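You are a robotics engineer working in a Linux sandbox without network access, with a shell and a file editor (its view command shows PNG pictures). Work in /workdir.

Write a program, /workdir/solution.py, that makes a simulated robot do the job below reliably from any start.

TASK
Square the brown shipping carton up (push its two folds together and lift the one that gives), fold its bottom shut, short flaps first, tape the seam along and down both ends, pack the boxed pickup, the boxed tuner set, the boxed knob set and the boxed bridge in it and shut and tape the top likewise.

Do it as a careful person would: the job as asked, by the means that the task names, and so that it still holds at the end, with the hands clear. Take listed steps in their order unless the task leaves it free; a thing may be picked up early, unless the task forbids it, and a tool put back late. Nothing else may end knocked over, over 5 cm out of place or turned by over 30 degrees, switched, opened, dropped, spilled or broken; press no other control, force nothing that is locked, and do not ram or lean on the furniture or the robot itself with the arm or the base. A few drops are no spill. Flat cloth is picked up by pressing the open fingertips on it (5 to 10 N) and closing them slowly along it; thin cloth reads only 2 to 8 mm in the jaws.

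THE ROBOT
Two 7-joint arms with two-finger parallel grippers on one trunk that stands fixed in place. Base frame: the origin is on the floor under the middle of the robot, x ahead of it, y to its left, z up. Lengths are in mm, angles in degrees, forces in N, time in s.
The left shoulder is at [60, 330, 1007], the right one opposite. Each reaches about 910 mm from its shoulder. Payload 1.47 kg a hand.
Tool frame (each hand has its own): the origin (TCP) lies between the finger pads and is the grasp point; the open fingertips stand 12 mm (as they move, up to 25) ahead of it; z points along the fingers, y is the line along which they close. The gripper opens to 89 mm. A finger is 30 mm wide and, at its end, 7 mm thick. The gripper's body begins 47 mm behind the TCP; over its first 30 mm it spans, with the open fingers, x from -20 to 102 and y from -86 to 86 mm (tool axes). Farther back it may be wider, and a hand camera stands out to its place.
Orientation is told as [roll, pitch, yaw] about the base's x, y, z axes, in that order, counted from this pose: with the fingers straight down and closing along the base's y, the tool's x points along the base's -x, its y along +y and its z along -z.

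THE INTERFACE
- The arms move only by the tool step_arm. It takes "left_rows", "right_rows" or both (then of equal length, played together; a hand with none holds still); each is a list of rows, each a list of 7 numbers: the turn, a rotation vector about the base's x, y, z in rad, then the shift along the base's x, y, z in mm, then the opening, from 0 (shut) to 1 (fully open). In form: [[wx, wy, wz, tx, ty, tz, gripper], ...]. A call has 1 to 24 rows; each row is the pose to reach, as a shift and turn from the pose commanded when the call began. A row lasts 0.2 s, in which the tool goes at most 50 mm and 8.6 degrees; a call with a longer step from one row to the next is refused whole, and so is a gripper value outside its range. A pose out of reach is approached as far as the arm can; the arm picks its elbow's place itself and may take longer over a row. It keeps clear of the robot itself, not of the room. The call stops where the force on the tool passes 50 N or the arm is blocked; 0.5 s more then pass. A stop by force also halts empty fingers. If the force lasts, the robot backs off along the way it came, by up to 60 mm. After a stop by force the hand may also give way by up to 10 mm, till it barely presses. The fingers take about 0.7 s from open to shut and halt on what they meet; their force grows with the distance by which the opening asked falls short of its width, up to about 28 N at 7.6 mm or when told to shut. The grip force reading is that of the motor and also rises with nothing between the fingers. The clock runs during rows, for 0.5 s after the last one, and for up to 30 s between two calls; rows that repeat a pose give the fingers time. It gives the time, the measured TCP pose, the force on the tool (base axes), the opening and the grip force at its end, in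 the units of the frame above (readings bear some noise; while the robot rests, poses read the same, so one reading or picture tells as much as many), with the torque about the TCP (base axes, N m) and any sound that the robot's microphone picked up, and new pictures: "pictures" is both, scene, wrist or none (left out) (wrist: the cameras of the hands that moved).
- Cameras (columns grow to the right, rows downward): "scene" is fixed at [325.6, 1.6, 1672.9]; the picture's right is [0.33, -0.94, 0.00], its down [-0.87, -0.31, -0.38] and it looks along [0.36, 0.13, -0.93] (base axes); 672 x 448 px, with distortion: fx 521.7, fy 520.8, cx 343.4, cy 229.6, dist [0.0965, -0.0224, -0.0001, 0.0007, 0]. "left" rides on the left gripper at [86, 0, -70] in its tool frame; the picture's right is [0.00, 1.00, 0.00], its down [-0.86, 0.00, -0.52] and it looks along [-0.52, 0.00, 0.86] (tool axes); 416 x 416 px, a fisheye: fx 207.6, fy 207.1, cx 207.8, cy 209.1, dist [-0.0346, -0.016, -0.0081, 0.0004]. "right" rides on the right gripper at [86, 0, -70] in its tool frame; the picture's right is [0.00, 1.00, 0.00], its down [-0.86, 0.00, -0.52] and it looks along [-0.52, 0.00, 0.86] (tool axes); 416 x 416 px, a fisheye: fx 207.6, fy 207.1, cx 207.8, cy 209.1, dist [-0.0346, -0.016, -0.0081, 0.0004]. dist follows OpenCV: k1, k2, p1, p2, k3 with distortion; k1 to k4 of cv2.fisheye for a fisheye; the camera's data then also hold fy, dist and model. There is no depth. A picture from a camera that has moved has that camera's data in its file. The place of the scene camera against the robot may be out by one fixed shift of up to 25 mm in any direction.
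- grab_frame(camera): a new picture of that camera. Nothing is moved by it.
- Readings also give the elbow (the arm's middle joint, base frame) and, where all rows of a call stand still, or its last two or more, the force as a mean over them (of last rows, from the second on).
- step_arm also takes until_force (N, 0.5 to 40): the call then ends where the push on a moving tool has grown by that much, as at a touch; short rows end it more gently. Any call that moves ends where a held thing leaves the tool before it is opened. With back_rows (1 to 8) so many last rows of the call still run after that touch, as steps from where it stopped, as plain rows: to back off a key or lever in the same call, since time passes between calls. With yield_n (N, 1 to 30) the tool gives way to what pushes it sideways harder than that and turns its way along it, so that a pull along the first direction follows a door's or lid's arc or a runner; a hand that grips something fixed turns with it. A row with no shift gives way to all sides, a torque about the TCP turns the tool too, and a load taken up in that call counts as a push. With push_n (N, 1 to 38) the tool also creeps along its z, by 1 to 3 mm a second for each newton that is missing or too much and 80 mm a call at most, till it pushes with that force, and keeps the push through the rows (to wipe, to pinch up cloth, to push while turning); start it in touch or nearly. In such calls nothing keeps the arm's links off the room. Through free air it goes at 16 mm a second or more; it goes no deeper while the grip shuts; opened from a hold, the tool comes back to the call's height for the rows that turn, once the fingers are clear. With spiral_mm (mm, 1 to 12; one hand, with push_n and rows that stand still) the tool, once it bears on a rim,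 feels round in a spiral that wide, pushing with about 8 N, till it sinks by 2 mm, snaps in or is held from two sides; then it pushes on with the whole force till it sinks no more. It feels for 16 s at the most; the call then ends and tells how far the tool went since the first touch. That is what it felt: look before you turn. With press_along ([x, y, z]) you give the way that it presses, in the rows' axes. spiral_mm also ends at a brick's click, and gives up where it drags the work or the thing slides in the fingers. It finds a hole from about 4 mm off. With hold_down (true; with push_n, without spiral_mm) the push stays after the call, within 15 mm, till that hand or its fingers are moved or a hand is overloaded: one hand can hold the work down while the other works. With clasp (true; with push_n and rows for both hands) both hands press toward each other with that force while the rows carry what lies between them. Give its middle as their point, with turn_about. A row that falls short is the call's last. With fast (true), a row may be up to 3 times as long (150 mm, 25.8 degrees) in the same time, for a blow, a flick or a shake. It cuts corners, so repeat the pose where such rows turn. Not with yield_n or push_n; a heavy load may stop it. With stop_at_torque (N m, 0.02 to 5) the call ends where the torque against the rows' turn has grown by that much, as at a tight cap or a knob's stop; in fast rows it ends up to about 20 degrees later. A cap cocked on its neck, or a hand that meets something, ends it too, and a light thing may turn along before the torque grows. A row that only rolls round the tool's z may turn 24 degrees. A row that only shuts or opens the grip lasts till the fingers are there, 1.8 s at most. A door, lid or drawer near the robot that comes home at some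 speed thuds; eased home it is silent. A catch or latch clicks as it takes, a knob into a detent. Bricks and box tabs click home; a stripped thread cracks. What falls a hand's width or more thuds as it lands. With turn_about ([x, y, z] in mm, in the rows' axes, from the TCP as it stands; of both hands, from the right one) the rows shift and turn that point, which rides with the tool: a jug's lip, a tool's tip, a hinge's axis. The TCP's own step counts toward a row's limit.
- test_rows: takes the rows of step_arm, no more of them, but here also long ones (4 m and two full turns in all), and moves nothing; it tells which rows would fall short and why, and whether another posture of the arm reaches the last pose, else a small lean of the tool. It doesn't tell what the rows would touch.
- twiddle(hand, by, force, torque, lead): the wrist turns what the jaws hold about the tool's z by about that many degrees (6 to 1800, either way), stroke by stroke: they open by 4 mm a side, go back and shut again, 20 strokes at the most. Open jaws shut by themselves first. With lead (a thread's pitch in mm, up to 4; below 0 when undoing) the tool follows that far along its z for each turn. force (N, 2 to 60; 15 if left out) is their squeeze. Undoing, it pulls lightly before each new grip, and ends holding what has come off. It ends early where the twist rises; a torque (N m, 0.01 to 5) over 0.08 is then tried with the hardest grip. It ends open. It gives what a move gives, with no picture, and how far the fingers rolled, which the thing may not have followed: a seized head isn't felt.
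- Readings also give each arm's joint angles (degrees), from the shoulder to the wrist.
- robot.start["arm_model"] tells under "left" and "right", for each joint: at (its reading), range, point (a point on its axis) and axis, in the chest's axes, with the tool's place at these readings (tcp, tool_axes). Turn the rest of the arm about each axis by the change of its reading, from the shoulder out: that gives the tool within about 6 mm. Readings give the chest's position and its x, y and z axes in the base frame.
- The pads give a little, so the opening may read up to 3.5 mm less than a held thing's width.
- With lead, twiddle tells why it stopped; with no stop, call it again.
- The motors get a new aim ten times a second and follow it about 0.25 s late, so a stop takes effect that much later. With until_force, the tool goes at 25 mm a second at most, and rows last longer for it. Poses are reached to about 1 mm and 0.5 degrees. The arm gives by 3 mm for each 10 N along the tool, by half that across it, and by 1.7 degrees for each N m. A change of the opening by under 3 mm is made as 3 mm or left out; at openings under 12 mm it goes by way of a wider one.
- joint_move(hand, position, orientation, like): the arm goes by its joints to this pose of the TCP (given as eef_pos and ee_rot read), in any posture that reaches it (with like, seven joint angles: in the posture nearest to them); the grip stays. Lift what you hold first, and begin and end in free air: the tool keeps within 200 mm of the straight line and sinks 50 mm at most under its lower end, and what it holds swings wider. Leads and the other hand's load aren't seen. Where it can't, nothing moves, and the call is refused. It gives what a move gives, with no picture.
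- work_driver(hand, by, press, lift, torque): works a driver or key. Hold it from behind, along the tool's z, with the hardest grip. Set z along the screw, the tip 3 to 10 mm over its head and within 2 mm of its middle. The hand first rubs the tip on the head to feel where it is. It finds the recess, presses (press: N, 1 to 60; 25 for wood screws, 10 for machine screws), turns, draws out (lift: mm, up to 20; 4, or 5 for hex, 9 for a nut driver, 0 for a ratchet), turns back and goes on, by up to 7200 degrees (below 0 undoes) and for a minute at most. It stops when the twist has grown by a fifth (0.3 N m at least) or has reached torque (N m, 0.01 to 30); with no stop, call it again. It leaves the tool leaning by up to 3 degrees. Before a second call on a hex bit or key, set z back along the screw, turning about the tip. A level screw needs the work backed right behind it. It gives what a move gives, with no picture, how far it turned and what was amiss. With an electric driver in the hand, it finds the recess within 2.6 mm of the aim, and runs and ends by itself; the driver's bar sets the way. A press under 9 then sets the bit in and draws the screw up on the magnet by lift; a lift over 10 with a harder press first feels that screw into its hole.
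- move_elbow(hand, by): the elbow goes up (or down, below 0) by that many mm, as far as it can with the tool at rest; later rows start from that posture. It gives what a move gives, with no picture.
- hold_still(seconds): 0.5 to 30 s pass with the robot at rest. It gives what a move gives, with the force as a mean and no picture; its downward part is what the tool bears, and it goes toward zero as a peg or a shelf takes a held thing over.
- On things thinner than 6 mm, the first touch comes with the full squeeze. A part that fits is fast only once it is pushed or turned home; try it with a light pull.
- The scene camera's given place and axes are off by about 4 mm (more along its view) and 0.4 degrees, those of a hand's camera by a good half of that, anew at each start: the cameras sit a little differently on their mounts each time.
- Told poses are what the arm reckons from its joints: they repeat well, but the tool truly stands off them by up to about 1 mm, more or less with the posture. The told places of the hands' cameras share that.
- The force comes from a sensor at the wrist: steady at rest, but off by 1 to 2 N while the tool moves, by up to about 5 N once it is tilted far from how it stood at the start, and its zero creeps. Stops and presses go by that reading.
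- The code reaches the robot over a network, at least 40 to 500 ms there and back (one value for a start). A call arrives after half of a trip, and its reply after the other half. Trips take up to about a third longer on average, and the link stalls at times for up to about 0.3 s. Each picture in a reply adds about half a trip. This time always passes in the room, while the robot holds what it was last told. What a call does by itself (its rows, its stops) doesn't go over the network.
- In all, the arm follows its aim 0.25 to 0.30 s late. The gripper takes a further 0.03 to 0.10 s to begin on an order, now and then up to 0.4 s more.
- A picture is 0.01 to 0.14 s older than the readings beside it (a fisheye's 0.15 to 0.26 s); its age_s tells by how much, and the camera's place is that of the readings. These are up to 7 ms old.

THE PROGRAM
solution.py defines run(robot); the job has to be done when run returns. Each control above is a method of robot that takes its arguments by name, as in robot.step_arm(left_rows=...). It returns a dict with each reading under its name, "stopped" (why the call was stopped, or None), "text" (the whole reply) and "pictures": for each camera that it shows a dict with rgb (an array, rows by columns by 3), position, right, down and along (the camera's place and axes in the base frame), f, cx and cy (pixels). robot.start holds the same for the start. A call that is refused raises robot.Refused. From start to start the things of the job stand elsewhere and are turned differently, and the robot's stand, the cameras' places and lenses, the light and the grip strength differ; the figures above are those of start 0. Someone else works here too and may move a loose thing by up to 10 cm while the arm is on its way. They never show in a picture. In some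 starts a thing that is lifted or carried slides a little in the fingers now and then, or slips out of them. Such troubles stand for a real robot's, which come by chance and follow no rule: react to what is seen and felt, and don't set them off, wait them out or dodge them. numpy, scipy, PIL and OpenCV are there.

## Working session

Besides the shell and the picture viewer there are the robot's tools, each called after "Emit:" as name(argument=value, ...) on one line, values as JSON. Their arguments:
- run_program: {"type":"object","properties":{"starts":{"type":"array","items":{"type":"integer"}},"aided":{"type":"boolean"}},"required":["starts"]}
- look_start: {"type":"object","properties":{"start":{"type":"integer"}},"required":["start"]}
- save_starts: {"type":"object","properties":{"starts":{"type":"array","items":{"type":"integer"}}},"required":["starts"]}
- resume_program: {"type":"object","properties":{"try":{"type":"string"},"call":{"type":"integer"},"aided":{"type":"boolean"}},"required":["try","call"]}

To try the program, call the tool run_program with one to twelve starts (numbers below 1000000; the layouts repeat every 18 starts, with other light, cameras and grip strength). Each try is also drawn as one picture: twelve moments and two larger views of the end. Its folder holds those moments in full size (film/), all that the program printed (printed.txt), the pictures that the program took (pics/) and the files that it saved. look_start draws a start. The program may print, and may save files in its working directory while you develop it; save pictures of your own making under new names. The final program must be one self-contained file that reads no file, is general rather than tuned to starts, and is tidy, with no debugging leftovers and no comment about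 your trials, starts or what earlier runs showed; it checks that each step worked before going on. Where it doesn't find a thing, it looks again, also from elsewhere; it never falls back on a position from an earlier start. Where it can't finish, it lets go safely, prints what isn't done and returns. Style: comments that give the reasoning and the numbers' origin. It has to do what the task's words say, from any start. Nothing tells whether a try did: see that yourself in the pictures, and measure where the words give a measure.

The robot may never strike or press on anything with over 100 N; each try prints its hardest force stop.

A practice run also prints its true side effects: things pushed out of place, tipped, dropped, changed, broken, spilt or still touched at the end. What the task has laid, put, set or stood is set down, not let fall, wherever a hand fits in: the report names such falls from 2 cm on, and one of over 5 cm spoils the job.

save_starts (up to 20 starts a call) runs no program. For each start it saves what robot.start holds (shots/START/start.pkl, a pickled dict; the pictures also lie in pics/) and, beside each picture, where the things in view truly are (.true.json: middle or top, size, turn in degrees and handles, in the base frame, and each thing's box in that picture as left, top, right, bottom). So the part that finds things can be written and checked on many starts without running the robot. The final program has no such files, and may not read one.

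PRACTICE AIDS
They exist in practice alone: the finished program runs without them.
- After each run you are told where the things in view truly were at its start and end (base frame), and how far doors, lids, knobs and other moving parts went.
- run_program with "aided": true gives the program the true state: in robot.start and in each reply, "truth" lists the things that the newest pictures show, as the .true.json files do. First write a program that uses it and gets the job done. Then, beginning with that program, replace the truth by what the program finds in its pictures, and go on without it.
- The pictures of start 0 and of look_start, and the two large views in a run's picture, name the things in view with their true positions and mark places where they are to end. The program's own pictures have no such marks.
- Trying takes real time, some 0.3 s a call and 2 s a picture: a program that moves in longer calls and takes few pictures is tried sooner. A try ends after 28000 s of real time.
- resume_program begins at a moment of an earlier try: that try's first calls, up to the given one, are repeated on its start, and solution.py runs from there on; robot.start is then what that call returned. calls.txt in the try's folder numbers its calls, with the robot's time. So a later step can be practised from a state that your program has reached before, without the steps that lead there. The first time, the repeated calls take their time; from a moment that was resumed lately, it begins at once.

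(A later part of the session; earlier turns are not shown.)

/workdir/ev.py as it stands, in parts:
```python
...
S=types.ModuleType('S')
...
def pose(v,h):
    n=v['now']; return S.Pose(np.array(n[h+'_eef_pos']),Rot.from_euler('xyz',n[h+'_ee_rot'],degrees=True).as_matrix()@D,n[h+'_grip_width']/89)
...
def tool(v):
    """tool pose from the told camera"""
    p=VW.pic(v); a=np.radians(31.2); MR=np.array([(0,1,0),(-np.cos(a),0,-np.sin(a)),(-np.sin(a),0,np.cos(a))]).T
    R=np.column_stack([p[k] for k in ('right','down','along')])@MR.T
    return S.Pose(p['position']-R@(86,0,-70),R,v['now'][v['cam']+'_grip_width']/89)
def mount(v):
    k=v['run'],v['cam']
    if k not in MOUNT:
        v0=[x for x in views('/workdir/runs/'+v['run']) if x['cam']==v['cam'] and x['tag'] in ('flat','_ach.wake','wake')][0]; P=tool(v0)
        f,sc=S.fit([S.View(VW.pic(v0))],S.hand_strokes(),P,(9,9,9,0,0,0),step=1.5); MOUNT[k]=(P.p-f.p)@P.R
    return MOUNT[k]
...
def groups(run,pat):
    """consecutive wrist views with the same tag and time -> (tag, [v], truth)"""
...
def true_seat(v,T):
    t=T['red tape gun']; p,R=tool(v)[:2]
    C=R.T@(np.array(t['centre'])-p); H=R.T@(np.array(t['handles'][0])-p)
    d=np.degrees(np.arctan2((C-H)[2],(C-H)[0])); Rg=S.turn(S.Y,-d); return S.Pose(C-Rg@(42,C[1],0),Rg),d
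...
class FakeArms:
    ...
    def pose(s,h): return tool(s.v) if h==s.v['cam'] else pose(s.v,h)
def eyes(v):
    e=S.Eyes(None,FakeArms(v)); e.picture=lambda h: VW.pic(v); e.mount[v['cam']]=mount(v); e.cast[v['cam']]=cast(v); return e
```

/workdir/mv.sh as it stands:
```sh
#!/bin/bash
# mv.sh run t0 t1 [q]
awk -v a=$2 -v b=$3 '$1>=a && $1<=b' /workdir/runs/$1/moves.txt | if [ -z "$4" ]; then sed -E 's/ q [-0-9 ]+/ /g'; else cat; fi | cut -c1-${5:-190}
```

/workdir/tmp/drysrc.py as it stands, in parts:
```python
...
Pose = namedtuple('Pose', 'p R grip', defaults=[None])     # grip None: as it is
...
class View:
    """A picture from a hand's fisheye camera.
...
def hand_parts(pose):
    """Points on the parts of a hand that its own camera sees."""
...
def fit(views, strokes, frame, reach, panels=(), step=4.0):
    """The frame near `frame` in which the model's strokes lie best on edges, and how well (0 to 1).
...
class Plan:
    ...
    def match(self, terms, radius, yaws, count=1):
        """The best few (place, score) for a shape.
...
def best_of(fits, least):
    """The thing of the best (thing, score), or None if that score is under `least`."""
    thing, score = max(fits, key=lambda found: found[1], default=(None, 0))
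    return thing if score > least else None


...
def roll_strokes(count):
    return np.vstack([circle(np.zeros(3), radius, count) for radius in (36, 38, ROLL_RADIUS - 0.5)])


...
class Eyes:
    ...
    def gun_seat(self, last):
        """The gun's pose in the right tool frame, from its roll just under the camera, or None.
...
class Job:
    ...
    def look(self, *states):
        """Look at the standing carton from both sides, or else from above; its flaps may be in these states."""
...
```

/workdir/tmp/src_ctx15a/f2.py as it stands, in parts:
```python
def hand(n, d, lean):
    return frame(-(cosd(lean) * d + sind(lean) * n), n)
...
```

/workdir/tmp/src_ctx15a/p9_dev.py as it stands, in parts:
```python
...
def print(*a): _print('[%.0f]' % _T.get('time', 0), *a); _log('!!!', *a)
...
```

```bash
cd /workdir && cp -r src tmp/src_ctx16a && grep -h "seat" runs/068_start408/dev.txt; echo; for r in runs/06[3-8]_*; do grep -H "  seat" $r/dev.txt | awk -v r=$r '{print}' ; done | grep -v "roller err \[ *-\?[0-3]\.[0-9]* *-\?[0-3]\.[0-9]* *-\?[0-3]\.[0-9]* *\]" | cut -c1-170 | head -40
```

```text
182   seat [ 0.8 -1.   4.5] [0.62] true [1.  0.  9.2] 0.7 y-17.9 roller err [-0.7 -1.   6.7]
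188   seat [1.5 0.  7.5] [0.68] true [1.4 0.  8.1] 0.4 y-17.1 roller err [-0.   0.   2.2]
239   seat [-6.3 -1.5  0.2] [0.49] true [-1.9  0.  28.6] -4.6 y-17.4 roller err [-7.1 -1.5 21.3]
322   seat [ 0.1 -0.8  2.5] [0.77] true [-0.  -0.   1.5] 1.8 y-17.1 roller err [ 0.2 -0.8 -1.1]
324   seat [-0.2 -1.   2.9] [0.76] true [-0.4  0.   1.3] 1.4 y-18.2 roller err [ 0.2 -1.   0.7]
335   seat [ 0.5 -1.8  2.9] [0.74] true [0.6 0.  1.9] 1.5 y-18.1 roller err [-0.  -1.8 -0.3]
415   seat [62.9  0.   5.7] [0.45] true [ 69.6  -0.  129.5] 130.0 y162.8 roller err [ 290.     0.  -223.2]

runs/066_start123/dev.txt:254   seat None [0.29] true [95.9  0.   8.2] -3.3 y-27.0 roller err 
runs/068_start401/dev.txt:180   seat [2.4 1.5 4.7] [0.65] true [ 4.4 -0.   7.5] 0.7 y-17.6 roller err [-2.6  1.5  8.8]
runs/068_start401/dev.txt:252   seat [-0.2  0.8  2.9] [0.75] true [ 2.3 -0.   1.6] -0.9 y-17.3 roller err [-2.5  0.8  4.3]
runs/068_start402/dev.txt:663   seat [-1.4 -0.2  5.4] [0.59] true [-3.2  0.   9.9] -1.9 y-17.1 roller err [ 1.7 -0.2  9. ]
runs/068_start408/dev.txt:182   seat [ 0.8 -1.   4.5] [0.62] true [1.  0.  9.2] 0.7 y-17.9 roller err [-0.7 -1.   6.7]
runs/068_start408/dev.txt:239   seat [-6.3 -1.5  0.2] [0.49] true [-1.9  0.  28.6] -4.6 y-17.4 roller err [-7.1 -1.5 21.3]
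runs/068_start408/dev.txt:415   seat [62.9  0.   5.7] [0.45] true [ 69.6  -0.  129.5] 130.0 y162.8 roller err [ 290.     0.  -223.2]grep: runs/063_start330/dev.txt: No such file or directory
grep: runs/064_start335/dev.txt: No such file or directory
grep: runs/065_start306/dev.txt: No such file or directory
```

```bash
cd /workdir && cat > tmp/t90.py <<'EOF'
from ev import *
def seat2(e,last,pen=0.04):
    picture=e.picture('right'); hand=e.arms.pose('right')
    views=[S.View(picture,S.hand_parts(hand),hand.R@e.mount['right'])]
    origin,R=hand.p+hand.R@last.p,hand.R@last.R
    fits=[]
    for slid,out in [(0,0),(-15,0),(15,0),(30,0),(45,0),(60,0),(0,7),(0,14),(0,21),(0,28)]:
        p,s=S.fit(views,S.roll_strokes(24)+S.HUB,(origin+R@(slid,0,out),R),(9,2,0,0,14,0),step=2)
        fits.append((p,s-pen*(out>0)))
    rough=S.best_of(fits,0.42)
    sc=[round(s,2) for _,s in fits]
    if not rough: return None,sc
    hub,s=S.fit(views,S.roll_strokes(24),(rough.p+rough.R@S.HUB,rough.R),(1,1,1,0,1,0),step=1)
    return S.Pose((hub.p-hub.R@S.HUB-hand.p)@hand.R,hand.R.T@hub.R),sc+[round(s,2)]
for rn in sys.argv[1:]:
    run='/workdir/runs/'+rn; T={}; last=S.Pose(2*S.Z,np.eye(3)); last1=last
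    for v in views(run):
        T={**T,**v['T']}
        if v['cam']!='right': continue
        if not 15<v['now']['right_grip_width']<27 or 'red tape gun' not in T or abs(tool(v).R[2,2])>0.35:
            last=last1=S.Pose(2*S.Z,np.eye(3)); continue
        e=eyes(v); tr,d=true_seat(v,T)
        s1=e.gun_seat(last1); s2,sc=seat2(e,last)
        f=lambda s: None if s is None else (s.p+s.R@S.ROLLER-tr.p-tr.R@S.ROLLER).round(1)
        print(rn,round(v['now']['time']),'true',tr.p.round(1),round(d,1),'old',f(s1),'new',f(s2),sc)
        last=s2 or last; last1=s1 or last1
EOF
./py tmp/t90.py 068_start408 068_start401 068_start402 066_start123
```

```text
068_start408 182 true [ 1.3 -0.   9.2] 0.8 old [-0.8 -0.8  6.7] new [ 0.1 -1.  -0.6] [0.62, 0.32, 0.45, 0.36, 0.35, 0.28, 0.71, 0.53, 0.42, 0.39, 0.76]
068_start408 188 true [1.  0.  9.3] 0.5 old [-0.1 -0.8  2.9] new [ 0.5 -1.   0.4] [0.77, 0.33, 0.43, 0.32, 0.29, 0.27, 0.54, 0.41, 0.38, 0.27, 0.77]
068_start408 239 true [-1.6  0.  28.6] -4.5 old [-7.1 -1.7 20.5] new [-0.1 -0.7  1. ] [0.44, 0.49, 0.38, 0.35, 0.35, 0.42, 0.51, 0.55, 0.62, 0.71, 0.75]
068_start408 322 true [-0.4  0.   1.8] 1.9 old [ 0.4 -1.  -1.8] new [ 0.4 -1.  -1.8] [0.77, 0.36, 0.49, 0.32, 0.34, 0.25, 0.54, 0.41, 0.37, 0.28, 0.76]
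068_start408 324 true [-0.4 -0.   1.3] 1.4 old [ 0.4 -1.   0.2] new [ 0.4 -1.   0.2] [0.78, 0.39, 0.45, 0.32, 0.33, 0.28, 0.51, 0.4, 0.37, 0.29, 0.78]
068_start408 335 true [0.2 0.  2. ] 1.6 old [-0.2 -1.5  1.5] new [-0.2 -1.5  1.5] [0.76, 0.33, 0.43, 0.25, 0.29, 0.3, 0.5, 0.39, 0.35, 0.25, 0.76]
068_start401 180 true [ 4.2 -0.   7.4] 0.9 old [-1.5 -0.   6.5] new [-0.9 -0.   1.3] [0.66, 0.29, 0.52, 0.34, 0.33, 0.25, 0.7, 0.51, 0.42, 0.37, 0.75]
068_start401 188 true [3.4 0.  7.3] 1.1 old [-0.2 -0.   2.1] new [ 0.  -0.   0.8] [0.77, 0.3, 0.44, 0.3, 0.26, 0.3, 0.55, 0.43, 0.37, 0.27, 0.77]
068_start401 252 true [ 2.3 -0.   1.3] -0.8 old [-1.8 -0.2  2.5] new [-1.8 -0.2  2.5] [0.74, 0.33, 0.46, 0.3, 0.27, 0.22, 0.52, 0.37, 0.33, 0.25, 0.75]
068_start401 254 true [2.  0.  1.6] -0.8 old [-1.5 -0.2  2.4] new [-1.5 -0.2  2.4] [0.74, 0.3, 0.46, 0.29, 0.26, 0.2, 0.5, 0.37, 0.33, 0.23, 0.74]
068_start401 267 true [0.9 0.  1.3] -0.4 old [-0.6 -1.   3.5] new [-0.6 -1.   3.5] [0.74, 0.33, 0.46, 0.31, 0.28, 0.3, 0.52, 0.38, 0.34, 0.24, 0.75]
068_start401 310 true [2.5 0.  0.8] 0.6 old [0.7 0.2 0.9] new [0.7 0.2 0.9] [0.71, 0.29, 0.6, 0.32, 0.28, 0.27, 0.53, 0.39, 0.33, 0.26, 0.74]
068_start401 795 true [1.9 0.  0.5] -0.9 old [-0.6 -0.5  1.1] new [-0.6 -0.5  1.1] [0.74, 0.3, 0.48, 0.3, 0.24, 0.18, 0.5, 0.36, 0.32, 0.23, 0.77]
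068_start401 797 true [ 1.9 -0.   0.3] -0.8 old [-0.6 -0.5  0.9] new [-0.6 -0.5  0.9] [0.77, 0.34, 0.45, 0.29, 0.23, 0.21, 0.49, 0.37, 0.33, 0.22, 0.77]
068_start401 811 true [1.5 0.  0.5] -0.8 old [-0.4 -1.3  2.4] new [-0.4 -1.3  2.4] [0.75, 0.35, 0.44, 0.28, 0.24, 0.26, 0.52, 0.38, 0.32, 0.21, 0.77]
068_start401 852 true [ 1.5 -0.   0.5] -1.4 old [0.  0.8 1.4] new [0.  0.8 1.4] [0.74, 0.31, 0.49, 0.33, 0.29, 0.28, 0.52, 0.39, 0.32, 0.26, 0.74]
068_start402 192 true [1.5 0.  1.6] 3.6 old [0.4 0.3 1.2] new [0.4 0.3 1.2] [0.75, 0.32, 0.54, 0.36, 0.33, 0.27, 0.55, 0.43, 0.39, 0.37, 0.74]
068_start402 194 true [2.1 0.  1.8] 4.1 old [-0.1  0.2 -0.6] new [-0.1  0.2 -0.6] [0.73, 0.34, 0.49, 0.33, 0.28, 0.24, 0.49, 0.42, 0.39, 0.28, 0.73]
068_start402 207 true [1.7 0.  1.9] 3.4 old [-0.4 -0.8  3.2] new [-0.4 -0.8  3.2] [0.74, 0.33, 0.46, 0.31, 0.28, 0.26, 0.49, 0.41, 0.37, 0.28, 0.75]
068_start402 242 true [4.5 0.  1.3] 5.1 old [-0.1  0.5  0.7] new [-0.1  0.5  0.7] [0.71, 0.31, 0.62, 0.29, 0.28, 0.3, 0.5, 0.43, 0.39, 0.26, 0.76]
068_start402 663 true [-2.8  0.   9.5] -1.8 old [-0.5 -0.3  9.6] new [ 0.6 -0.3  0.1] [0.59, 0.45, 0.38, 0.32, 0.3, 0.3, 0.66, 0.56, 0.43, 0.38, 0.76]
068_start402 664 true [-2.5  0.   9.8] -1.8 old [ 0.1 -0.5  3.8] new [ 0.3 -0.2  0.4] [0.74, 0.36, 0.48, 0.34, 0.29, 0.25, 0.55, 0.41, 0.36, 0.29, 0.73]
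068_start402 676 true [-2.6 -0.   9.3] -2.1 old [ 0.3 -0.5  1.2] new [ 0.3 -0.5  1.4] [0.73, 0.33, 0.44, 0.3, 0.31, 0.26, 0.52, 0.41, 0.35, 0.28, 0.75]
068_start402 716 true [-2.   0.   9.1] -1.8 old [-0.2  0.3  0.8] new [-0.   0.3  0.6] [0.75, 0.3, 0.43, 0.31, 0.3, 0.26, 0.51, 0.4, 0.34, 0.28, 0.76]
066_start123 204 true [-1. -0.  2.] -0.8 old [-0.1 -0.2  0.8] new [-0.1 -0.2  0.8] [0.73, 0.35, 0.4, 0.29, 0.25, 0.22, 0.52, 0.37, 0.33, 0.24, 0.73]
066_start123 206 true [-1.5  0.   2.2] -0.6 old [ 0.4 -0.2 -0.1] new [ 0.4 -0.2 -0.1] [0.74, 0.35, 0.43, 0.31, 0.26, 0.24, 0.49, 0.36, 0.33, 0.23, 0.74]
066_start123 218 true [-0.7 -0.   1.8] -0.3 old [-0.3 -1.  -0.6] new [-0.3 -1.  -0.6] [0.74, 0.36, 0.44, 0.28, 0.27, 0.31, 0.5, 0.37, 0.36, 0.23, 0.76]
066_start123 254 true [95.9 -0.   8.9] -3.1 old None new None [0.17, 0.2, 0.24, 0.29, 0.28, 0.26, 0.15, 0.17, 0.16, 0.17]
066_start123 633 true [0.1 0.  1.9] -0.3 old [-0.2 -0.3 -0. ] new [-0.2 -0.3 -0. ] [0.74, 0.3, 0.44, 0.3, 0.24, 0.21, 0.52, 0.38, 0.33, 0.25, 0.74]
066_start123 635 true [0.3 0.  1.8] -0.2 old [-0.3 -0.3 -0.2] new [-0.3 -0.3 -0.2] [0.73, 0.33, 0.43, 0.26, 0.25, 0.21, 0.5, 0.36, 0.32, 0.23, 0.73]
066_start123 648 true [-0.5 -0.   1.8] -0.5 old [ 0.1 -0.7  1.1] new [ 0.1 -0.7  1.1] [0.75, 0.35, 0.44, 0.27, 0.25, 0.29, 0.51, 0.37, 0.34, 0.22, 0.75]
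066_start123 683 true [0.6 0.  1.3] -1.1 old [-0.1  0.5  0.9] new [-0.1  0.5  0.9] [0.7, 0.28, 0.43, 0.3, 0.27, 0.29, 0.51, 0.34, 0.32, 0.18, 0.74]
```

```bash
cd /workdir && cat runs/068_start401/printed.txt runs/068_start408/printed.txt runs/068_start402/printed.txt | cut -c1-220; ./mv.sh 068_start401 170 235 | cut -c1-170
```

```text
[180] Trying to tape the bottom: the gun has slid in the jaws.
[526] Trying to pack the knob set: the knob set is no longer where it was.
[182] Trying to tape the bottom: the gun has slid in the jaws.
[188] Letting go: the right hand fell short of its pose.
[188] Letting go: the right hand fell short of its pose.
[239] Trying to tape the bottom: the gun has slid in the jaws.
[239] Letting go: the gun left the right hand.
[335] Trying to tape the bottom: the right hand fell short of its pose.
[335] Letting go: the right hand fell short of its pose.
[335] Letting go: the right hand fell short of its pose.
[335] Letting go: the right hand fell short of its pose.
[406] Trying to put the gun back: not to be seen: gun.
[447] Trying to put the gun back: not to be seen: gun.
[462] Trying to put the gun back: not to be seen: gun.
[477] Trying to put the gun back: not to be seen: gun.
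[493] Trying to put the gun back: not to be seen: gun.
[507] Trying to put the gun back: not to be seen: gun.
[522] Trying to put the gun back: not to be seen: gun.
[537] Trying to put the gun back: not to be seen: gun.
[552] Stopped: eight tries to put the gun back failed. Not done: put the gun back; turn the carton over; pack the pickup; pack the tuner set; pack the knob set; pack the bridge; fold the short top flaps; fold the long to
[332] Trying to pack the pickup: the pickup left the left hand.
174.9 take:1479 |r 604 -460 917 F -1.6 1.9 -4.9 w22/28 
176.2 take:1479 |r 601 -453 945 F -1.6 1.6 -4.7 w22/28 
180.0 tape:1545 |r 732 -95 980 F -1.4 1.9 -4.9 w22/28 
182.2 lift_off:1496 |r 750 -98 980 F -1.2 2.0 -4.8 w22/28 
185.2 lift_off:1502 |r 660 -219 990 F -1.3 1.9 -4.8 w22/28 
188.0 put_back:1485 |r 598 -457 947 F -1.6 1.5 -4.6 w22/28 
194.3 put_back:1487 |r 610 -449 783 F -0.7 -0.6 -4.0 w22/28 
195.5 put_back:1487 |r 610 -442 778 F -0.5 -0.3 -3.9 w22/28 
197.8 release:1473 |r 608 -441 777 F -0.2 0.0 0.5 w48/0 
199.5 release:1474 |r 609 -442 898 F -0.2 -0.1 0.0 w49/0 
201.1 let_go:1768 |l 485 -30 952 F 0.7 1.2 3.6 w89/1 |r 608 -442 922 F -0.2 -0.2 0.3 w48/0 
202.8 rise:1778 |l 485 -27 1033 F 0.7 2.4 0.7 w88/0 |r 608 -441 1033 F -0.1 0.1 0.5 w48/0 
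206.7 travel:1784 |l 520 200 1060 F 0.1 0.2 -0.2 w88/0 |r 520 -200 1060 F -0.1 -0.1 0.5 w88/0 
211.8 travel:1784 |l 562 52 1082 F 1.1 0.7 -0.1 w88/0 |r 534 -146 1082 F -0.5 -0.2 -0.7 w89/0 
216.4 travel:1784 |l 559 60 1081 F 1.4 1.0 -0.5 w88/0 |r 516 -134 1082 F -0.5 0.5 -0.6 w89/0 
221.6 hold_shut:1402 |l 484 -27 1008 F 0.6 2.1 0.5 w88/0 
224.1 hold_shut:1404 |l 484 -28 939 F 0.1 1.8 9.1 w90/2 
225.1 hold_shut:1405 |l 484 -28 937 F -0.1 2.0 10.4 w90/2 
230.5 fetch_gun:1961 |r 642 -444 921 F -0.2 -0.1 0.4 w49/0 
231.6 approach:1843 |r 642 -444 921 F -0.1 -0.1 0.3 w49/0 
233.9 approach:1843 |r 612 -445 837 F 0.0 0.0 0.4 w49/0 
```

```bash
cd /workdir && cat src/p2_plan.py
```

```text
# ------------------------------------------------------------------ planning

def block_outline(place, long, wide):
    """Points round a block's footprint."""
    steps = np.linspace(-0.5, 0.5, 7)
    return np.array([place.at(a * long, b * wide) for a in steps for b in steps if 0.5 in (abs(a), abs(b))])


def gun_outline(gun):
    """Points round the gun as it lies: handle, roll and head (u is the roll's side)."""
    handle = [(e, u) for e in np.linspace(HANDLE_END, 20, 8) for u in (-HANDLE_HALF, HANDLE_HALF)]
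    roll = [(ROLL[0] + ROLL_RADIUS * cos(a), -ROLL[1] + ROLL_RADIUS * sin(a)) for a in range(0, 360, 20)]
    head = [(140, 15), (175, 0), (195, -33), (183, -46), (140, -25)]
    return np.array([gun.at(e, u) for e, u in handle + roll + head])


def packing_pose(carton):
    """The most that packing asks of an arm: a box above the flaps at the far end."""
    return entry_pose(stack_pose(carton, *BOXES['tuner set'], FLOOR, 14), FLOOR)


def cheapest(places, quick, slow):
    """The place with the least sum of two costs; the slow one is only worked out where it can matter."""
    best, least = None, math.inf
    for cost, place in sorted(((quick(place), place) for place in places), key=lambda pair: pair[0]):
        if cost >= least:
            break
        cost += slow(place)
        if cost < least:
            best, least = place, cost
    return best


class Bench:
    """What stands on the table, as last seen."""

    def __init__(self, mat, leaflet):
        # The table ends 25 mm before the mat and 20 to its right; to its left lie loose guitar parts.
        self.front, self.left = mat.c[0] - MAT_DEEP, mat.c[1] + MAT_WIDE
        self.area = (self.front - 25, mat.c[1] - MAT_WIDE - 20), (max(leaflet.c[0], mat.c[0] + MAT_DEEP) + 30, self.left + 170)
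        self.leaflet = leaflet
        self.gun, self.boxes = None, dict.fromkeys(BOXES)       # the boxes that are still to be packed

    def before_leaflet(self, points):
        """The room between points and the leaflet, which leans back."""
        return np.min((self.leaflet.c - points) @ (self.leaflet.e - 0.2 * Z))

    def box_outlines(self, but=None):
        return [block_outline(box, *box.size[:2]) for name, box in self.boxes.items() if name != but]

    def mistaken(self, unseen):
        """The boxes that were seen in one and the same place; the narrowest is 45 wide."""
        seen = [box for name, box in self.boxes.items() if name not in unseen]
        return [box.name for box in seen if sum(norm(box.c - other.c) < 35 for other in seen) > 1]

    def squaring_place(self, flat, mirror, goal):
        """The nearest place where the fingers have room at both folds."""
        outlines = [gun_outline(self.gun), *self.box_outlines()]

        def crowding(place):
            corners = block_outline(place, 2 * HALF_HIGH, 2 * FLAT_WIDE + 80)
            total = 0.02 * place.off(flat) + 4 * (place.off(flat) > 1)
            total += max(0, 3 - flat.towards(place, 0.5).gap(outlines[0], FLAT_DEEP, FLAT_WIDE))
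            for outline in outlines:
                # A finger stands 8 mm off its fold and is 30 wide; the pair spans 90.
                room = min(place.gap(outline, FLAT_DEEP, FLAT_WIDE), place.gap(outline, 45, FLAT_WIDE + 40))
                total += float(np.interp(room, [-200, 3, 6, 20], [410, 6, 2, 0]))
            total += max(0, self.front + 20 - corners[:, 0].min())      # flaps may overhang, walls not
            total += 0.3 * max(0, corners[:, 1].max() - self.left - 100)
            return total + 0.5 * max(0, abs(place.yaw + 5) - 15)

        def awkwardness(place):
            total = sum(strain(hand, beside_fold(place, side, 120)) for hand, side in HANDS.items())
            total += self.tightness(tips(place.at(0, -65 * mirror, 20), leaning(-mirror * place.u, 32), 0.7, -PAD))
            return 0.3 * (total + pitches(*(lying_place(place, mirror), goal)[::mirror])[0])

        return cheapest((Place(flat.c[0] + dx, flat.c[1] + dy, TABLE, flat.yaw + turned)
                         for dx in range(-120, 41, 10) for dy in range(-90, 91, 10)
                         for turned in (0, -20, -10, -5, 5, 10, 20)), crowding, awkwardness)

    def standing_places(self, z):
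        places = (Place(x, y, z, yaw) for x in range(360, 601, 10) for y in range(-160, 201, 10)
                  for yaw in (-18, -12, -6, 0))
        return [place for place in places if place.c[0] > self.front + 90 and place.c[1] < self.left]

    def taping_place(self, z, now=None):
        """Where the gun reaches both ends of the carton; it stays where it is `now` if that will do."""
        gun, boxes = gun_outline(self.gun), self.box_outlines()

        def crowding(place):
            total = max(0, 95 - place.gap(gun, HALF_LONG, HALF_WIDE))
            for box in boxes:
                gap = place.gap(box, HALF_LONG, HALF_WIDE)
                total += max(0, 30 - gap) + 0.05 * max(0, 75 - gap)
            total += max(0, self.front + HALF_LONG - place.c[0]) + max(0, 255 - self.before_leaflet(place.raised(TABLE).c))
            total += max(0, place.c[1] + 60 - self.left) - 4 * (place is now)
            return total + 0.01 * abs(place.c[1] - 30) + 0.01 * abs(place.c[0] - 500) + 0.1 * abs(place.yaw + 6)

        def awkwardness(place):
            rollers = ((HALF_LONG + 25, LID + 12, FAR_PITCH), (-HALF_LONG - 12, LID + 12, NEAR_PITCH),
                       (-HALF_LONG - 12, LID - 50, NEAR_PITCH), (-HALF_LONG - 32, LID + 50, 55))
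            total = sum(strain('right', gun_pose(place.at(e, 0, up), place.e, pitch)) for e, up, pitch in rollers) / 2
            total += strain('left', holding_pose(place, 50))
            if self.boxes:
                cost, back, _ = pitches(place, place)
                total += cost + self.tightness(*map(clasp(place.raised(UPRIGHT + 20), back, HALF_WIDE + 25), (1, -1)))
                total += sum(strain(hand, packing_pose(place)) for hand in HANDS)
            return 0.3 * total

        return cheapest(self.standing_places(z) + ([now] if now else []), crowding, awkwardness)

    def packing_place(self, name, carton):
        """Where to slide the carton so that a box can be fetched, or None."""
        gun, boxes = gun_outline(self.gun), np.vstack(self.box_outlines())
        box = self.boxes[name].c[None]

        def cost(place):
            return 0.2 * place.off(carton) - min(230, place.gap(box, HALF_LONG, HALF_WIDE))

        free = (place for place in sorted(self.standing_places(UPRIGHT), key=cost)
                if place.gap(gun, HALF_LONG, HALF_WIDE) > 50
                and min(carton.towards(place, k / 5).gap(boxes, HALF_LONG, HALF_WIDE) for k in range(1, 6)) > 8)
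        return next((place for place in itertools.islice(free, 0, 200, 20) if self.way_to(name, place)), None)

    def way_to(self, name, carton):
        """(hand, pose, None) to grasp a box, (hand, pose, last pose) to slide it first, or None.

        Leaning jaws reach farther, but hold a box by its edges only. So it is rather
        slid to where they can be upright, if its way there is free. Over 12 degrees,
        the higher finger would miss the box's side.
        """
        for leans, least_gap in (((0,), 6), ((0, 6, 12), -math.inf)):
            grasp = self.pick(self.boxes[name], carton, leans)
            way = (*grasp[1:], None) if grasp and grasp[0] > 4 else self.pull(name, carton, leans, least_gap)
            if way:
                return way
        return None

    def hand_room(self, pose, carton=None, but=None):
        """How far the hand stays from all but the box, or the gun's handle, that it goes for."""
        points = hand_outline(pose)
        gaps = [Place(*self.gun.at(ROLL[0], -ROLL[1]), self.gun.yaw).gap(points, 52, 55, GUN_HALF),
                self.before_leaflet(points)]
        gaps += [box.gap(points, *box.size / 2) for name, box in self.boxes.items() if name != but]
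        if but != 'gun':
            gaps.append(Place(*self.gun.at(42, -14), self.gun.yaw).gap(points, 154, 31, GUN_HALF))
        if carton:
            gaps.append(carton.gap(points, HALF_LONG + 3, HALF_WIDE + 3, LONG_RISE + LONG_FLAP))
        return min(gaps)

    def gun_is_ready(self, carton):
        """Whether the gun lies so that the right hand can roll it up for work."""
        gun = self.gun
        return (abs(wrap(gun.yaw)) < 30 and (carton.c - gun.c) @ carton.u > HALF_WIDE + 100
                and norm(from_shoulder('right', gun.c)[:2]) < 615)

    def way_to_gun(self, carton):
        """(grasp, goal) to bring a gun that isn't ready to the table's right edge, or None."""
        gun, ways = self.gun, []
        # With its camera away from the tip, the hand can't turn it all the way at one go.
        for (camera, yaw), lean in itertools.product(((1, 5), (-1, 40)), (0, 18, -18, 35, -35)):
            pose = Pose(gun.c + 3 * Z, leaning(camera * gun.e, lean), 0.6)
            room = min(self.hand_room(pose, carton, 'gun'), hand_outline(pose)[9:, 2].min() - TABLE)
            if room > 2 and stretch('right', pose) < 630 and abs(twist('right', pose)) < 150:
                goal = Place(np.clip(self.front + 150, 430, 480), self.area[0][1] + 95, gun.c[2], yaw)
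                ways.append(((pose, goal), 10 * camera - abs(lean)))
        return best_of(ways, -math.inf) if (gun.c - carton.c) @ carton.u < 0 else None

    def tightness(self, *poses):
        """A cost for poses of a hand that have less than 15 mm of room."""
        return sum(2 * max(0, 15 - self.hand_room(pose)) for pose in poses)

    def pick(self, box, carton, leans):
        """(room, hand, pose) of the best grasp across the box, or None."""
        long, wide, high = box.size
        best = None
        for hand, side, lean in itertools.product(HANDS, (1, -1), leans):
            home = -unit(from_shoulder(hand, box.c) * (1, 1, 0))
            R = turn(np.cross(Z, home), lean) @ leaning(side * box.e)
            pose = tips(box.at(side * (HAND_BACK - long / 2), 0, high / 2 - GRIP_DEPTH), R, wide / JAWS)
            pose = Pose(pose.p, R, (wide + 20) / JAWS)
            if stretch(hand, pose) < 634 and abs(twist(hand, pose)) < 165 and stretch(hand, packing_pose(carton)) < 638:
                room = self.hand_room(pose, carton, box.name)
                merit = min(room, 20) - 0.3 * lean - 0.005 * stretch(hand, pose)
                if best is None or merit > best[0]:
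                    best = merit, room, hand, pose
        return best and best[1:]

    def pull(self, name, carton, leans, least_gap):
        """(hand, first pose, last pose) to slide a box to where it can be grasped, or None."""
        box = self.boxes[name]
        long, wide, high = box.size
        others = np.vstack([gun_outline(self.gun), block_outline(carton, 2 * HALF_LONG, 2 * HALF_WIDE),
                            *self.box_outlines(but=name)])
        goals = []
        for far, way in itertools.product(range(30, 211, 30), range(0, 360, 20)):
            goal = Place(*(box.c + far * (turn(Z, way) @ X)), box.yaw)
            tight = min(box.towards(goal, share).gap(others, long / 2, wide / 2) for share in (0.25, 0.5, 0.75, 1))
            inside = self.front + 50 < goal.c[0] and goal.c[1] < max(box.c[1], self.left + 40)
            grasp = inside and tight > least_gap and self.pick(box.at_place(goal), carton, leans)
            if grasp and grasp[0] > 6:
                goals.append((0.1 * far - min(grasp[0], 20) + 2 * max(0, 6 - tight), goal))
        for _, goal in sorted(goals, key=lambda g: g[0])[:12]:
            ways = []
            for hand, lean, heading in itertools.product(HANDS, (0, 15, 25, 35, 45), range(-135, 136, 45)):
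                home = -unit(from_shoulder(hand, box.c) * (1, 1, 0))
                R = turn(np.cross(Z, home), lean) @ leaning(turn(Z, heading) @ -home)
                poses = [touching(place.at(z=high / 2), Z, R, 0.0) for place in (box, goal)]
                if max(stretch(hand, pose) for pose in poses) < 632:
                    room = min(self.hand_room(pose, carton, name) for pose in poses)
                    # With the hand nearly in line with its forearm, the arm strays from its way.
                    bend = min(22, *(posture(hand, pose)[5] for pose in poses))
                    ways.append((min(room, 25) - 0.2 * lean - 0.02 * abs(heading) + 2 * bend, room, hand, poses))
            if ways:
                _, room, hand, poses = max(ways, key=lambda w: w[0])
                if room > 5:
                    return (hand, *poses)
        return None


def find_bench(views):
    mat = find_mat(views)
    # Without the leaflet in sight, nothing is planned far beyond the mat.
    return mat and Bench(mat, find_leaflet(views, mat) or Place(*mat.at(MAT_DEEP + 50), 0))
```

```bash
cd /workdir && grep -h "carton" runs/068_start408/dev.txt | cut -c1-150 | head -20; cat > tmp/t91.py <<'EOF'
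import glob,re,math
for f in sorted(glob.glob('/workdir/runs/06[0-8]_*/dev.txt')):
    L=[(m.group(1),*map(float,m.groups()[1:])) for l in open(f) if (m:=re.match(r'\d+ (\S+) carton\s+\(\((-?\d+), (-?\d+)\) turned (-?\d+)',l))]
    ref=None; out=[]
    for tag,x,y,a in L:
        if tag.endswith('stands.look.see') or tag.endswith('fold_short.look.see') and out and top: ref=(x,y,a); top=False
        if 'upright' in tag: top=True
        if 'stands' in tag: top=False
        if tag.endswith('tape.look.see') and ref: out.append('%.0f/%.0f'%(math.hypot(x-ref[0],y-ref[1]),a-ref[2]))
    print(f.split('/')[-2],*out)
EOF
./py tmp/t91.py
```

```text
== square the carton up 13.6
93 _ach.stands.look.see carton  ((489, -20) turned -12, [0, 0]) [0.37] err -2.4 -0.7 -1.1 z866 tilt90 leftW=89 t0.8
95 _ach.fold_short.look.see carton  ((489, -20) turned -12, [0, 0]) [0.37, 0.33] err -2.4 -0.7 -0.9 z866 tilt90 leftW=89 t1.5
129 _ach.creased.look.see carton  ((490, -20) turned -12, [60, 0]) [0.34, 0.32, 0.26] err -3.5 -1.5 -0.3 z866 tilt90 leftB=65 leftW=87 rightB=65 t1.7
151 _ach.creased.look.see carton  ((490, -17) turned -12, [88, 48]) [0.37, 0.3, 0.3] err -4.5 -0.5 -0.1 z866 tilt90 backB=51 frontB=43 frontT=2 leftB=
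154 _ach.tape.look.see carton  ((491, -19) turned -13, [88, 48]) [0.37, 0.28] err -3.3 -1.5 -1.3 z866 tilt90 backB=51 frontB=43 frontT=2 leftB=88 left
160 _ach.tape.see carton  ((489, -16) turned -12, [90, 90]) [0.35] err -5.7 +0.6 -0.2 z866 tilt90 backB=90 frontB=90 frontT=2 leftB=90 leftW=88 rightB
208 _ach.taped.look.see carton  ((473, 5) turned -20, [88, 48]) [0.41, 0.4, 0.31] err -5.3 -0.6 -1.1 z866 tilt90 backB=53 frontB=53 frontT=2 leftB=89 
211 _ach.tape.look.see carton  ((474, 5) turned -19, [88, 48]) [0.41, 0.31] err -4.0 +0.1 -0.3 z866 tilt90 backB=53 frontB=53 frontT=2 leftB=89 leftW=
218 _ach.tape.see carton  ((472, 7) turned -20, [90, 90]) [0.34] err -7.0 +1.4 -0.9 z866 tilt90 backB=90 frontB=90 frontT=2 leftB=90 leftW=88 rightB=9
260 _ach.taped.look.see carton  ((466, 18) turned -23, [88, 48]) [0.41, 0.41, 0.32] err -4.2 -0.9 +0.3 z866 tilt90 backB=53 frontB=53 frontT=2 leftB=8
292 _ach.tape.look.see carton  ((467, 17) turned -23, [88, 48]) [0.41, 0.31] err -2.6 -1.4 +0.4 z866 tilt90 backB=53 frontB=53 frontT=2 leftB=89 leftW
300 _ach.tape.see carton  ((466, 21) turned -24, [90, 90]) [0.35] err -4.2 +1.7 -1.2 z866 tilt90 backB=90 frontB=90 frontT=2 leftB=90 leftW=88 rightB=
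402 _ach.taped.look.see carton  ((466, 18) turned -23, [90, 90]) [0.36, 0.34] err -4.4 -0.5 -0.6 z866 tilt90 backB=90 frontB=90 leftB=90 leftW=88 righ
!!! Stopped: eight tries to put the gun back failed. Not done: put the gun back; turn the carton over; pack the pickup; pack the tuner set; pack the k
062_start306 1/1 1/0
062_start330 8/0 4/0
062_start334 5/1
062_start335 7/0 4/0
066_start120 4/-1 3/-1
066_start123 4/0 2/0
066_start306 4/1 1/0 3/-1
066_start330 2/-1 4/0
066_start334 1/2 3/-1
066_start335 1/-1 4/-1
067_start121 2/1 1/0
067_start122 3/2 1/0
067_start124 1/-1 1/0
067_start125 4/1 1/1
067_start131 1/-1 1/-1
067_start306 2/0 2/-1
068_start400 1/0 1/1
068_start401 1/-2 18/-6 2/-1
068_start402 2/-2 2/1
068_start403 5/0 1/0
068_start404 1/2 2/0
068_start405 4/1 1/-1
068_start406 5/1 2/-1
068_start407 3/-2 3/1
068_start408 2/-1 29/-7 43/-11
068_start409 2/-1 0/0
068_start410 2/1 2/0
068_start412 2/-2 2/0
```

```bash
cd /workdir && ./mv.sh 068_start408 180 204 q 200; ./mv.sh 068_start408 330 400 q 200 | tail -32
```

```text
181.9 tape:1545 |r 669 -77 979 F 0.1 -0.7 -3.6 w22/23 q -22 38 31 101 88 66 48  
183.4 lift_off:1496 |r 686 -82 980 F 0.4 -0.8 -3.4 w22/23 q -21 41 30 96 87 66 50  
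185.4 lift_off:1502 |r 586 -196 987 F 0.4 -0.5 -3.4 w22/23 q -36 21 27 120 83 78 27  
187.6 put_back:1485 |r 540 -412 943 F 0.5 -0.5 -2.8 w22/23 q -51 42 18 94 54 105 -6  
193.2 put_back:1487 |r 553 -405 785 F 0.6 -0.1 -1.1 w22/24 q -19 22 7 121 12 38 -23  
194.3 put_back:1487 |r 555 -398 783 F -1.4 -1.2 8.3 w22/23 q -10 21 2 123 -1 34 -8  
196.1 release:1473 |r 553 -398 784 F -0.5 0.0 0.0 w49/0 q -10 21 2 124 -0 33 -9  
197.5 let_go:1768 |l 428 7 950 F 1.1 -1.2 3.3 w89/1 q 39 -10 3 144 77 16 88 |r 553 -398 802 F -0.2 -0.1 -0.3 w49/0 q -10 18 2 123 -1 37 -8  
198.9 let_go:1768 |l 420 24 966 F 0.6 -0.1 -0.3 w89/0 q 37 -16 3 147 70 19 94 |r 552 -398 827 F -0.2 -0.2 -0.1 w49/0 q -10 16 2 123 -1 40 -8  
200.8 rise:1778 |l 420 24 1032 F 0.7 0.0 -0.7 w88/0 q 30 -23 6 144 53 27 111 |r 551 -398 1031 F -0.2 0.0 -0.4 w49/0 q -9 2 2 104 0 72 -9  
333.2 tape:1558 |r 497 4 1112 F 1.3 -0.7 4.6 w22/23 q 10 -12 14 137 124 53 22 rip, rip 
335.2 tape:1558 |r 448 26 1109 F 0.8 -1.0 4.9 w22/22 q 13 -19 18 143 130 50 16 rip, rip 
336.3 feel:1538 |r 449 26 1109 F 0.8 -0.9 3.5 w22/23 q 15 -19 15 143 130 49 16  
339.1 tape:1566 |l 569 129 996 F 0.7 0.1 -0.5 w54/0 q -2 19 14 91 25 78 70  
343.7 tape:1567 |r 276 103 1075 F 0.9 -0.5 3.2 w22/23 q 22 -35 41 154 169 38 -18 rip, rip, rip, rip 
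346.1 tape:1568 |l 520 18 958 F 0.4 0.4 -0.9 w54/0 q 7 17 18 102 28 64 78  
347.5 tape:1570 |l 520 18 945 F -1.1 1.3 6.8 w54/2 q 7 18 18 102 28 63 77  
348.3 tape:1571 |l 520 18 945 F -3.1 2.4 12.0 w55/3 q 8 18 18 102 28 63 77  
349.2 feel:1538 |r 276 102 1076 F 0.5 -0.7 1.2 w22/23 q 22 -35 41 154 169 38 -17  
352.8 tape:1575 |r 233 123 1050 F 0.5 -0.6 -3.3 w22/23 q 5 -57 70 154 175 39 0  
353.8 tape:1580 |r 239 121 1052 F -2.8 0.8 -0.3 w22/23 q 5 -56 69 155 174 40 1  
354.6 feel:1538 |r 241 120 1053 F -4.1 2.0 0.4 w22/22 q 4 -56 68 155 174 41 1  
356.0 tape:1580 |r 242 119 1030 F -2.4 1.3 -3.0 w22/23 q -2 -71 79 156 176 44 17 rip 
356.8 feel:1538 |r 244 119 1030 F -4.1 1.7 -2.7 w22/23 q -2 -71 79 156 175 45 18  
358.2 tape:1580 |r 244 119 1009 F -2.2 1.4 -2.9 w22/23 q -3 -115 97 158 175 48 65 rip 
359.1 feel:1538 |r 245 119 1009 F -4.3 1.8 -2.6 w22/22 q -3 -115 97 158 175 48 65  
360.6 tape:1584 |r 278 104 1034 F -3.4 1.9 -3.8 w23/23 q -12 -105 88 160 173 58 67 snap 
361.9 lift_off:1496 |r 264 109 1034 F 0.6 -0.7 -3.0 w22/23 q -8 -99 87 159 171 52 61  
366.3 lift_off:1502 |r 330 -80 1013 F 0.6 -0.4 -3.3 w22/23 q 20 -46 0 178 124 57 -7  
367.1 lift_off:1496 |r 329 -80 1013 F 0.5 -0.4 -3.6 w22/23 q 20 -46 0 178 124 57 -7  
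369.5 lift_off:1502 |r 329 -80 1013 F 0.4 -0.2 -3.1 w22/23 q 22 -46 -1 178 124 57 -8  
370.4 lift_off:1496 |r 329 -79 1014 F 0.4 -0.4 -3.2 w22/23 q 22 -46 -1 178 124 56 -8  
372.6 lift_off:1502 |r 328 -80 1013 F 0.7 -0.5 -3.4 w22/23 q 22 -47 -0 178 125 56 -7  
373.4 lift_off:1496 |r 328 -80 1014 F 0.4 -0.3 -3.4 w22/23 q 22 -47 -0 178 125 56 -7  
375.9 lift_off:1502 |r 329 -79 1016 F 0.6 -0.8 -3.2 w22/23 q 20 -47 1 178 124 57 -6  
377.1 rise:1778 |l 520 19 1016 F 0.3 0.3 -0.8 w54/0 q 7 15 18 95 27 72 82 |r 329 -79 1029 F 0.4 -0.6 -3.4 w22/23 q 21 -50 1 177 123 55 -3  stopped in row 3 (left hand): the held thing left the tool; t
377.9 rise:1778 |l 519 18 1031 F 0.2 0.4 -0.8 w54/0 q 7 15 18 93 27 74 83 |r 329 -79 1032 F 0.3 -0.4 -3.1 w22/23 q 21 -50 2 177 122 54 -2  
382.3 travel:1784 |l 520 199 1060 F 0.2 0.4 -0.5 w88/0 q 5 -0 11 102 0 78 105 |r 520 -200 1060 F -0.2 0.2 0.0 w89/0 q -14 -0 29 102 0 78 105  
388.8 travel:1784 |l 600 150 1060 F 0.0 0.7 -0.6 w88/0 q 8 0 13 110 -12 48 118 |r 600 -150 1060 F -0.2 -0.1 0.1 w89/0 q -11 0 32 110 -12 47 118  
394.3 travel:1784 |l 560 419 1061 F 0.3 0.5 -0.6 w88/0 q -4 -12 -8 124 4 44 76 |r 560 -420 1060 F -0.1 0.1 -0.1 w89/0 q -20 -12 7 124 10 45 72  
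397.2 travel:1784 |l 429 299 1060 F 0.1 0.3 -0.4 w88/0 q 0 -21 4 123 1 78 94 |r 430 -300 1060 F 0.4 0.2 0.1 w89/0 q -15 -22 16 123 6 79 88  
```

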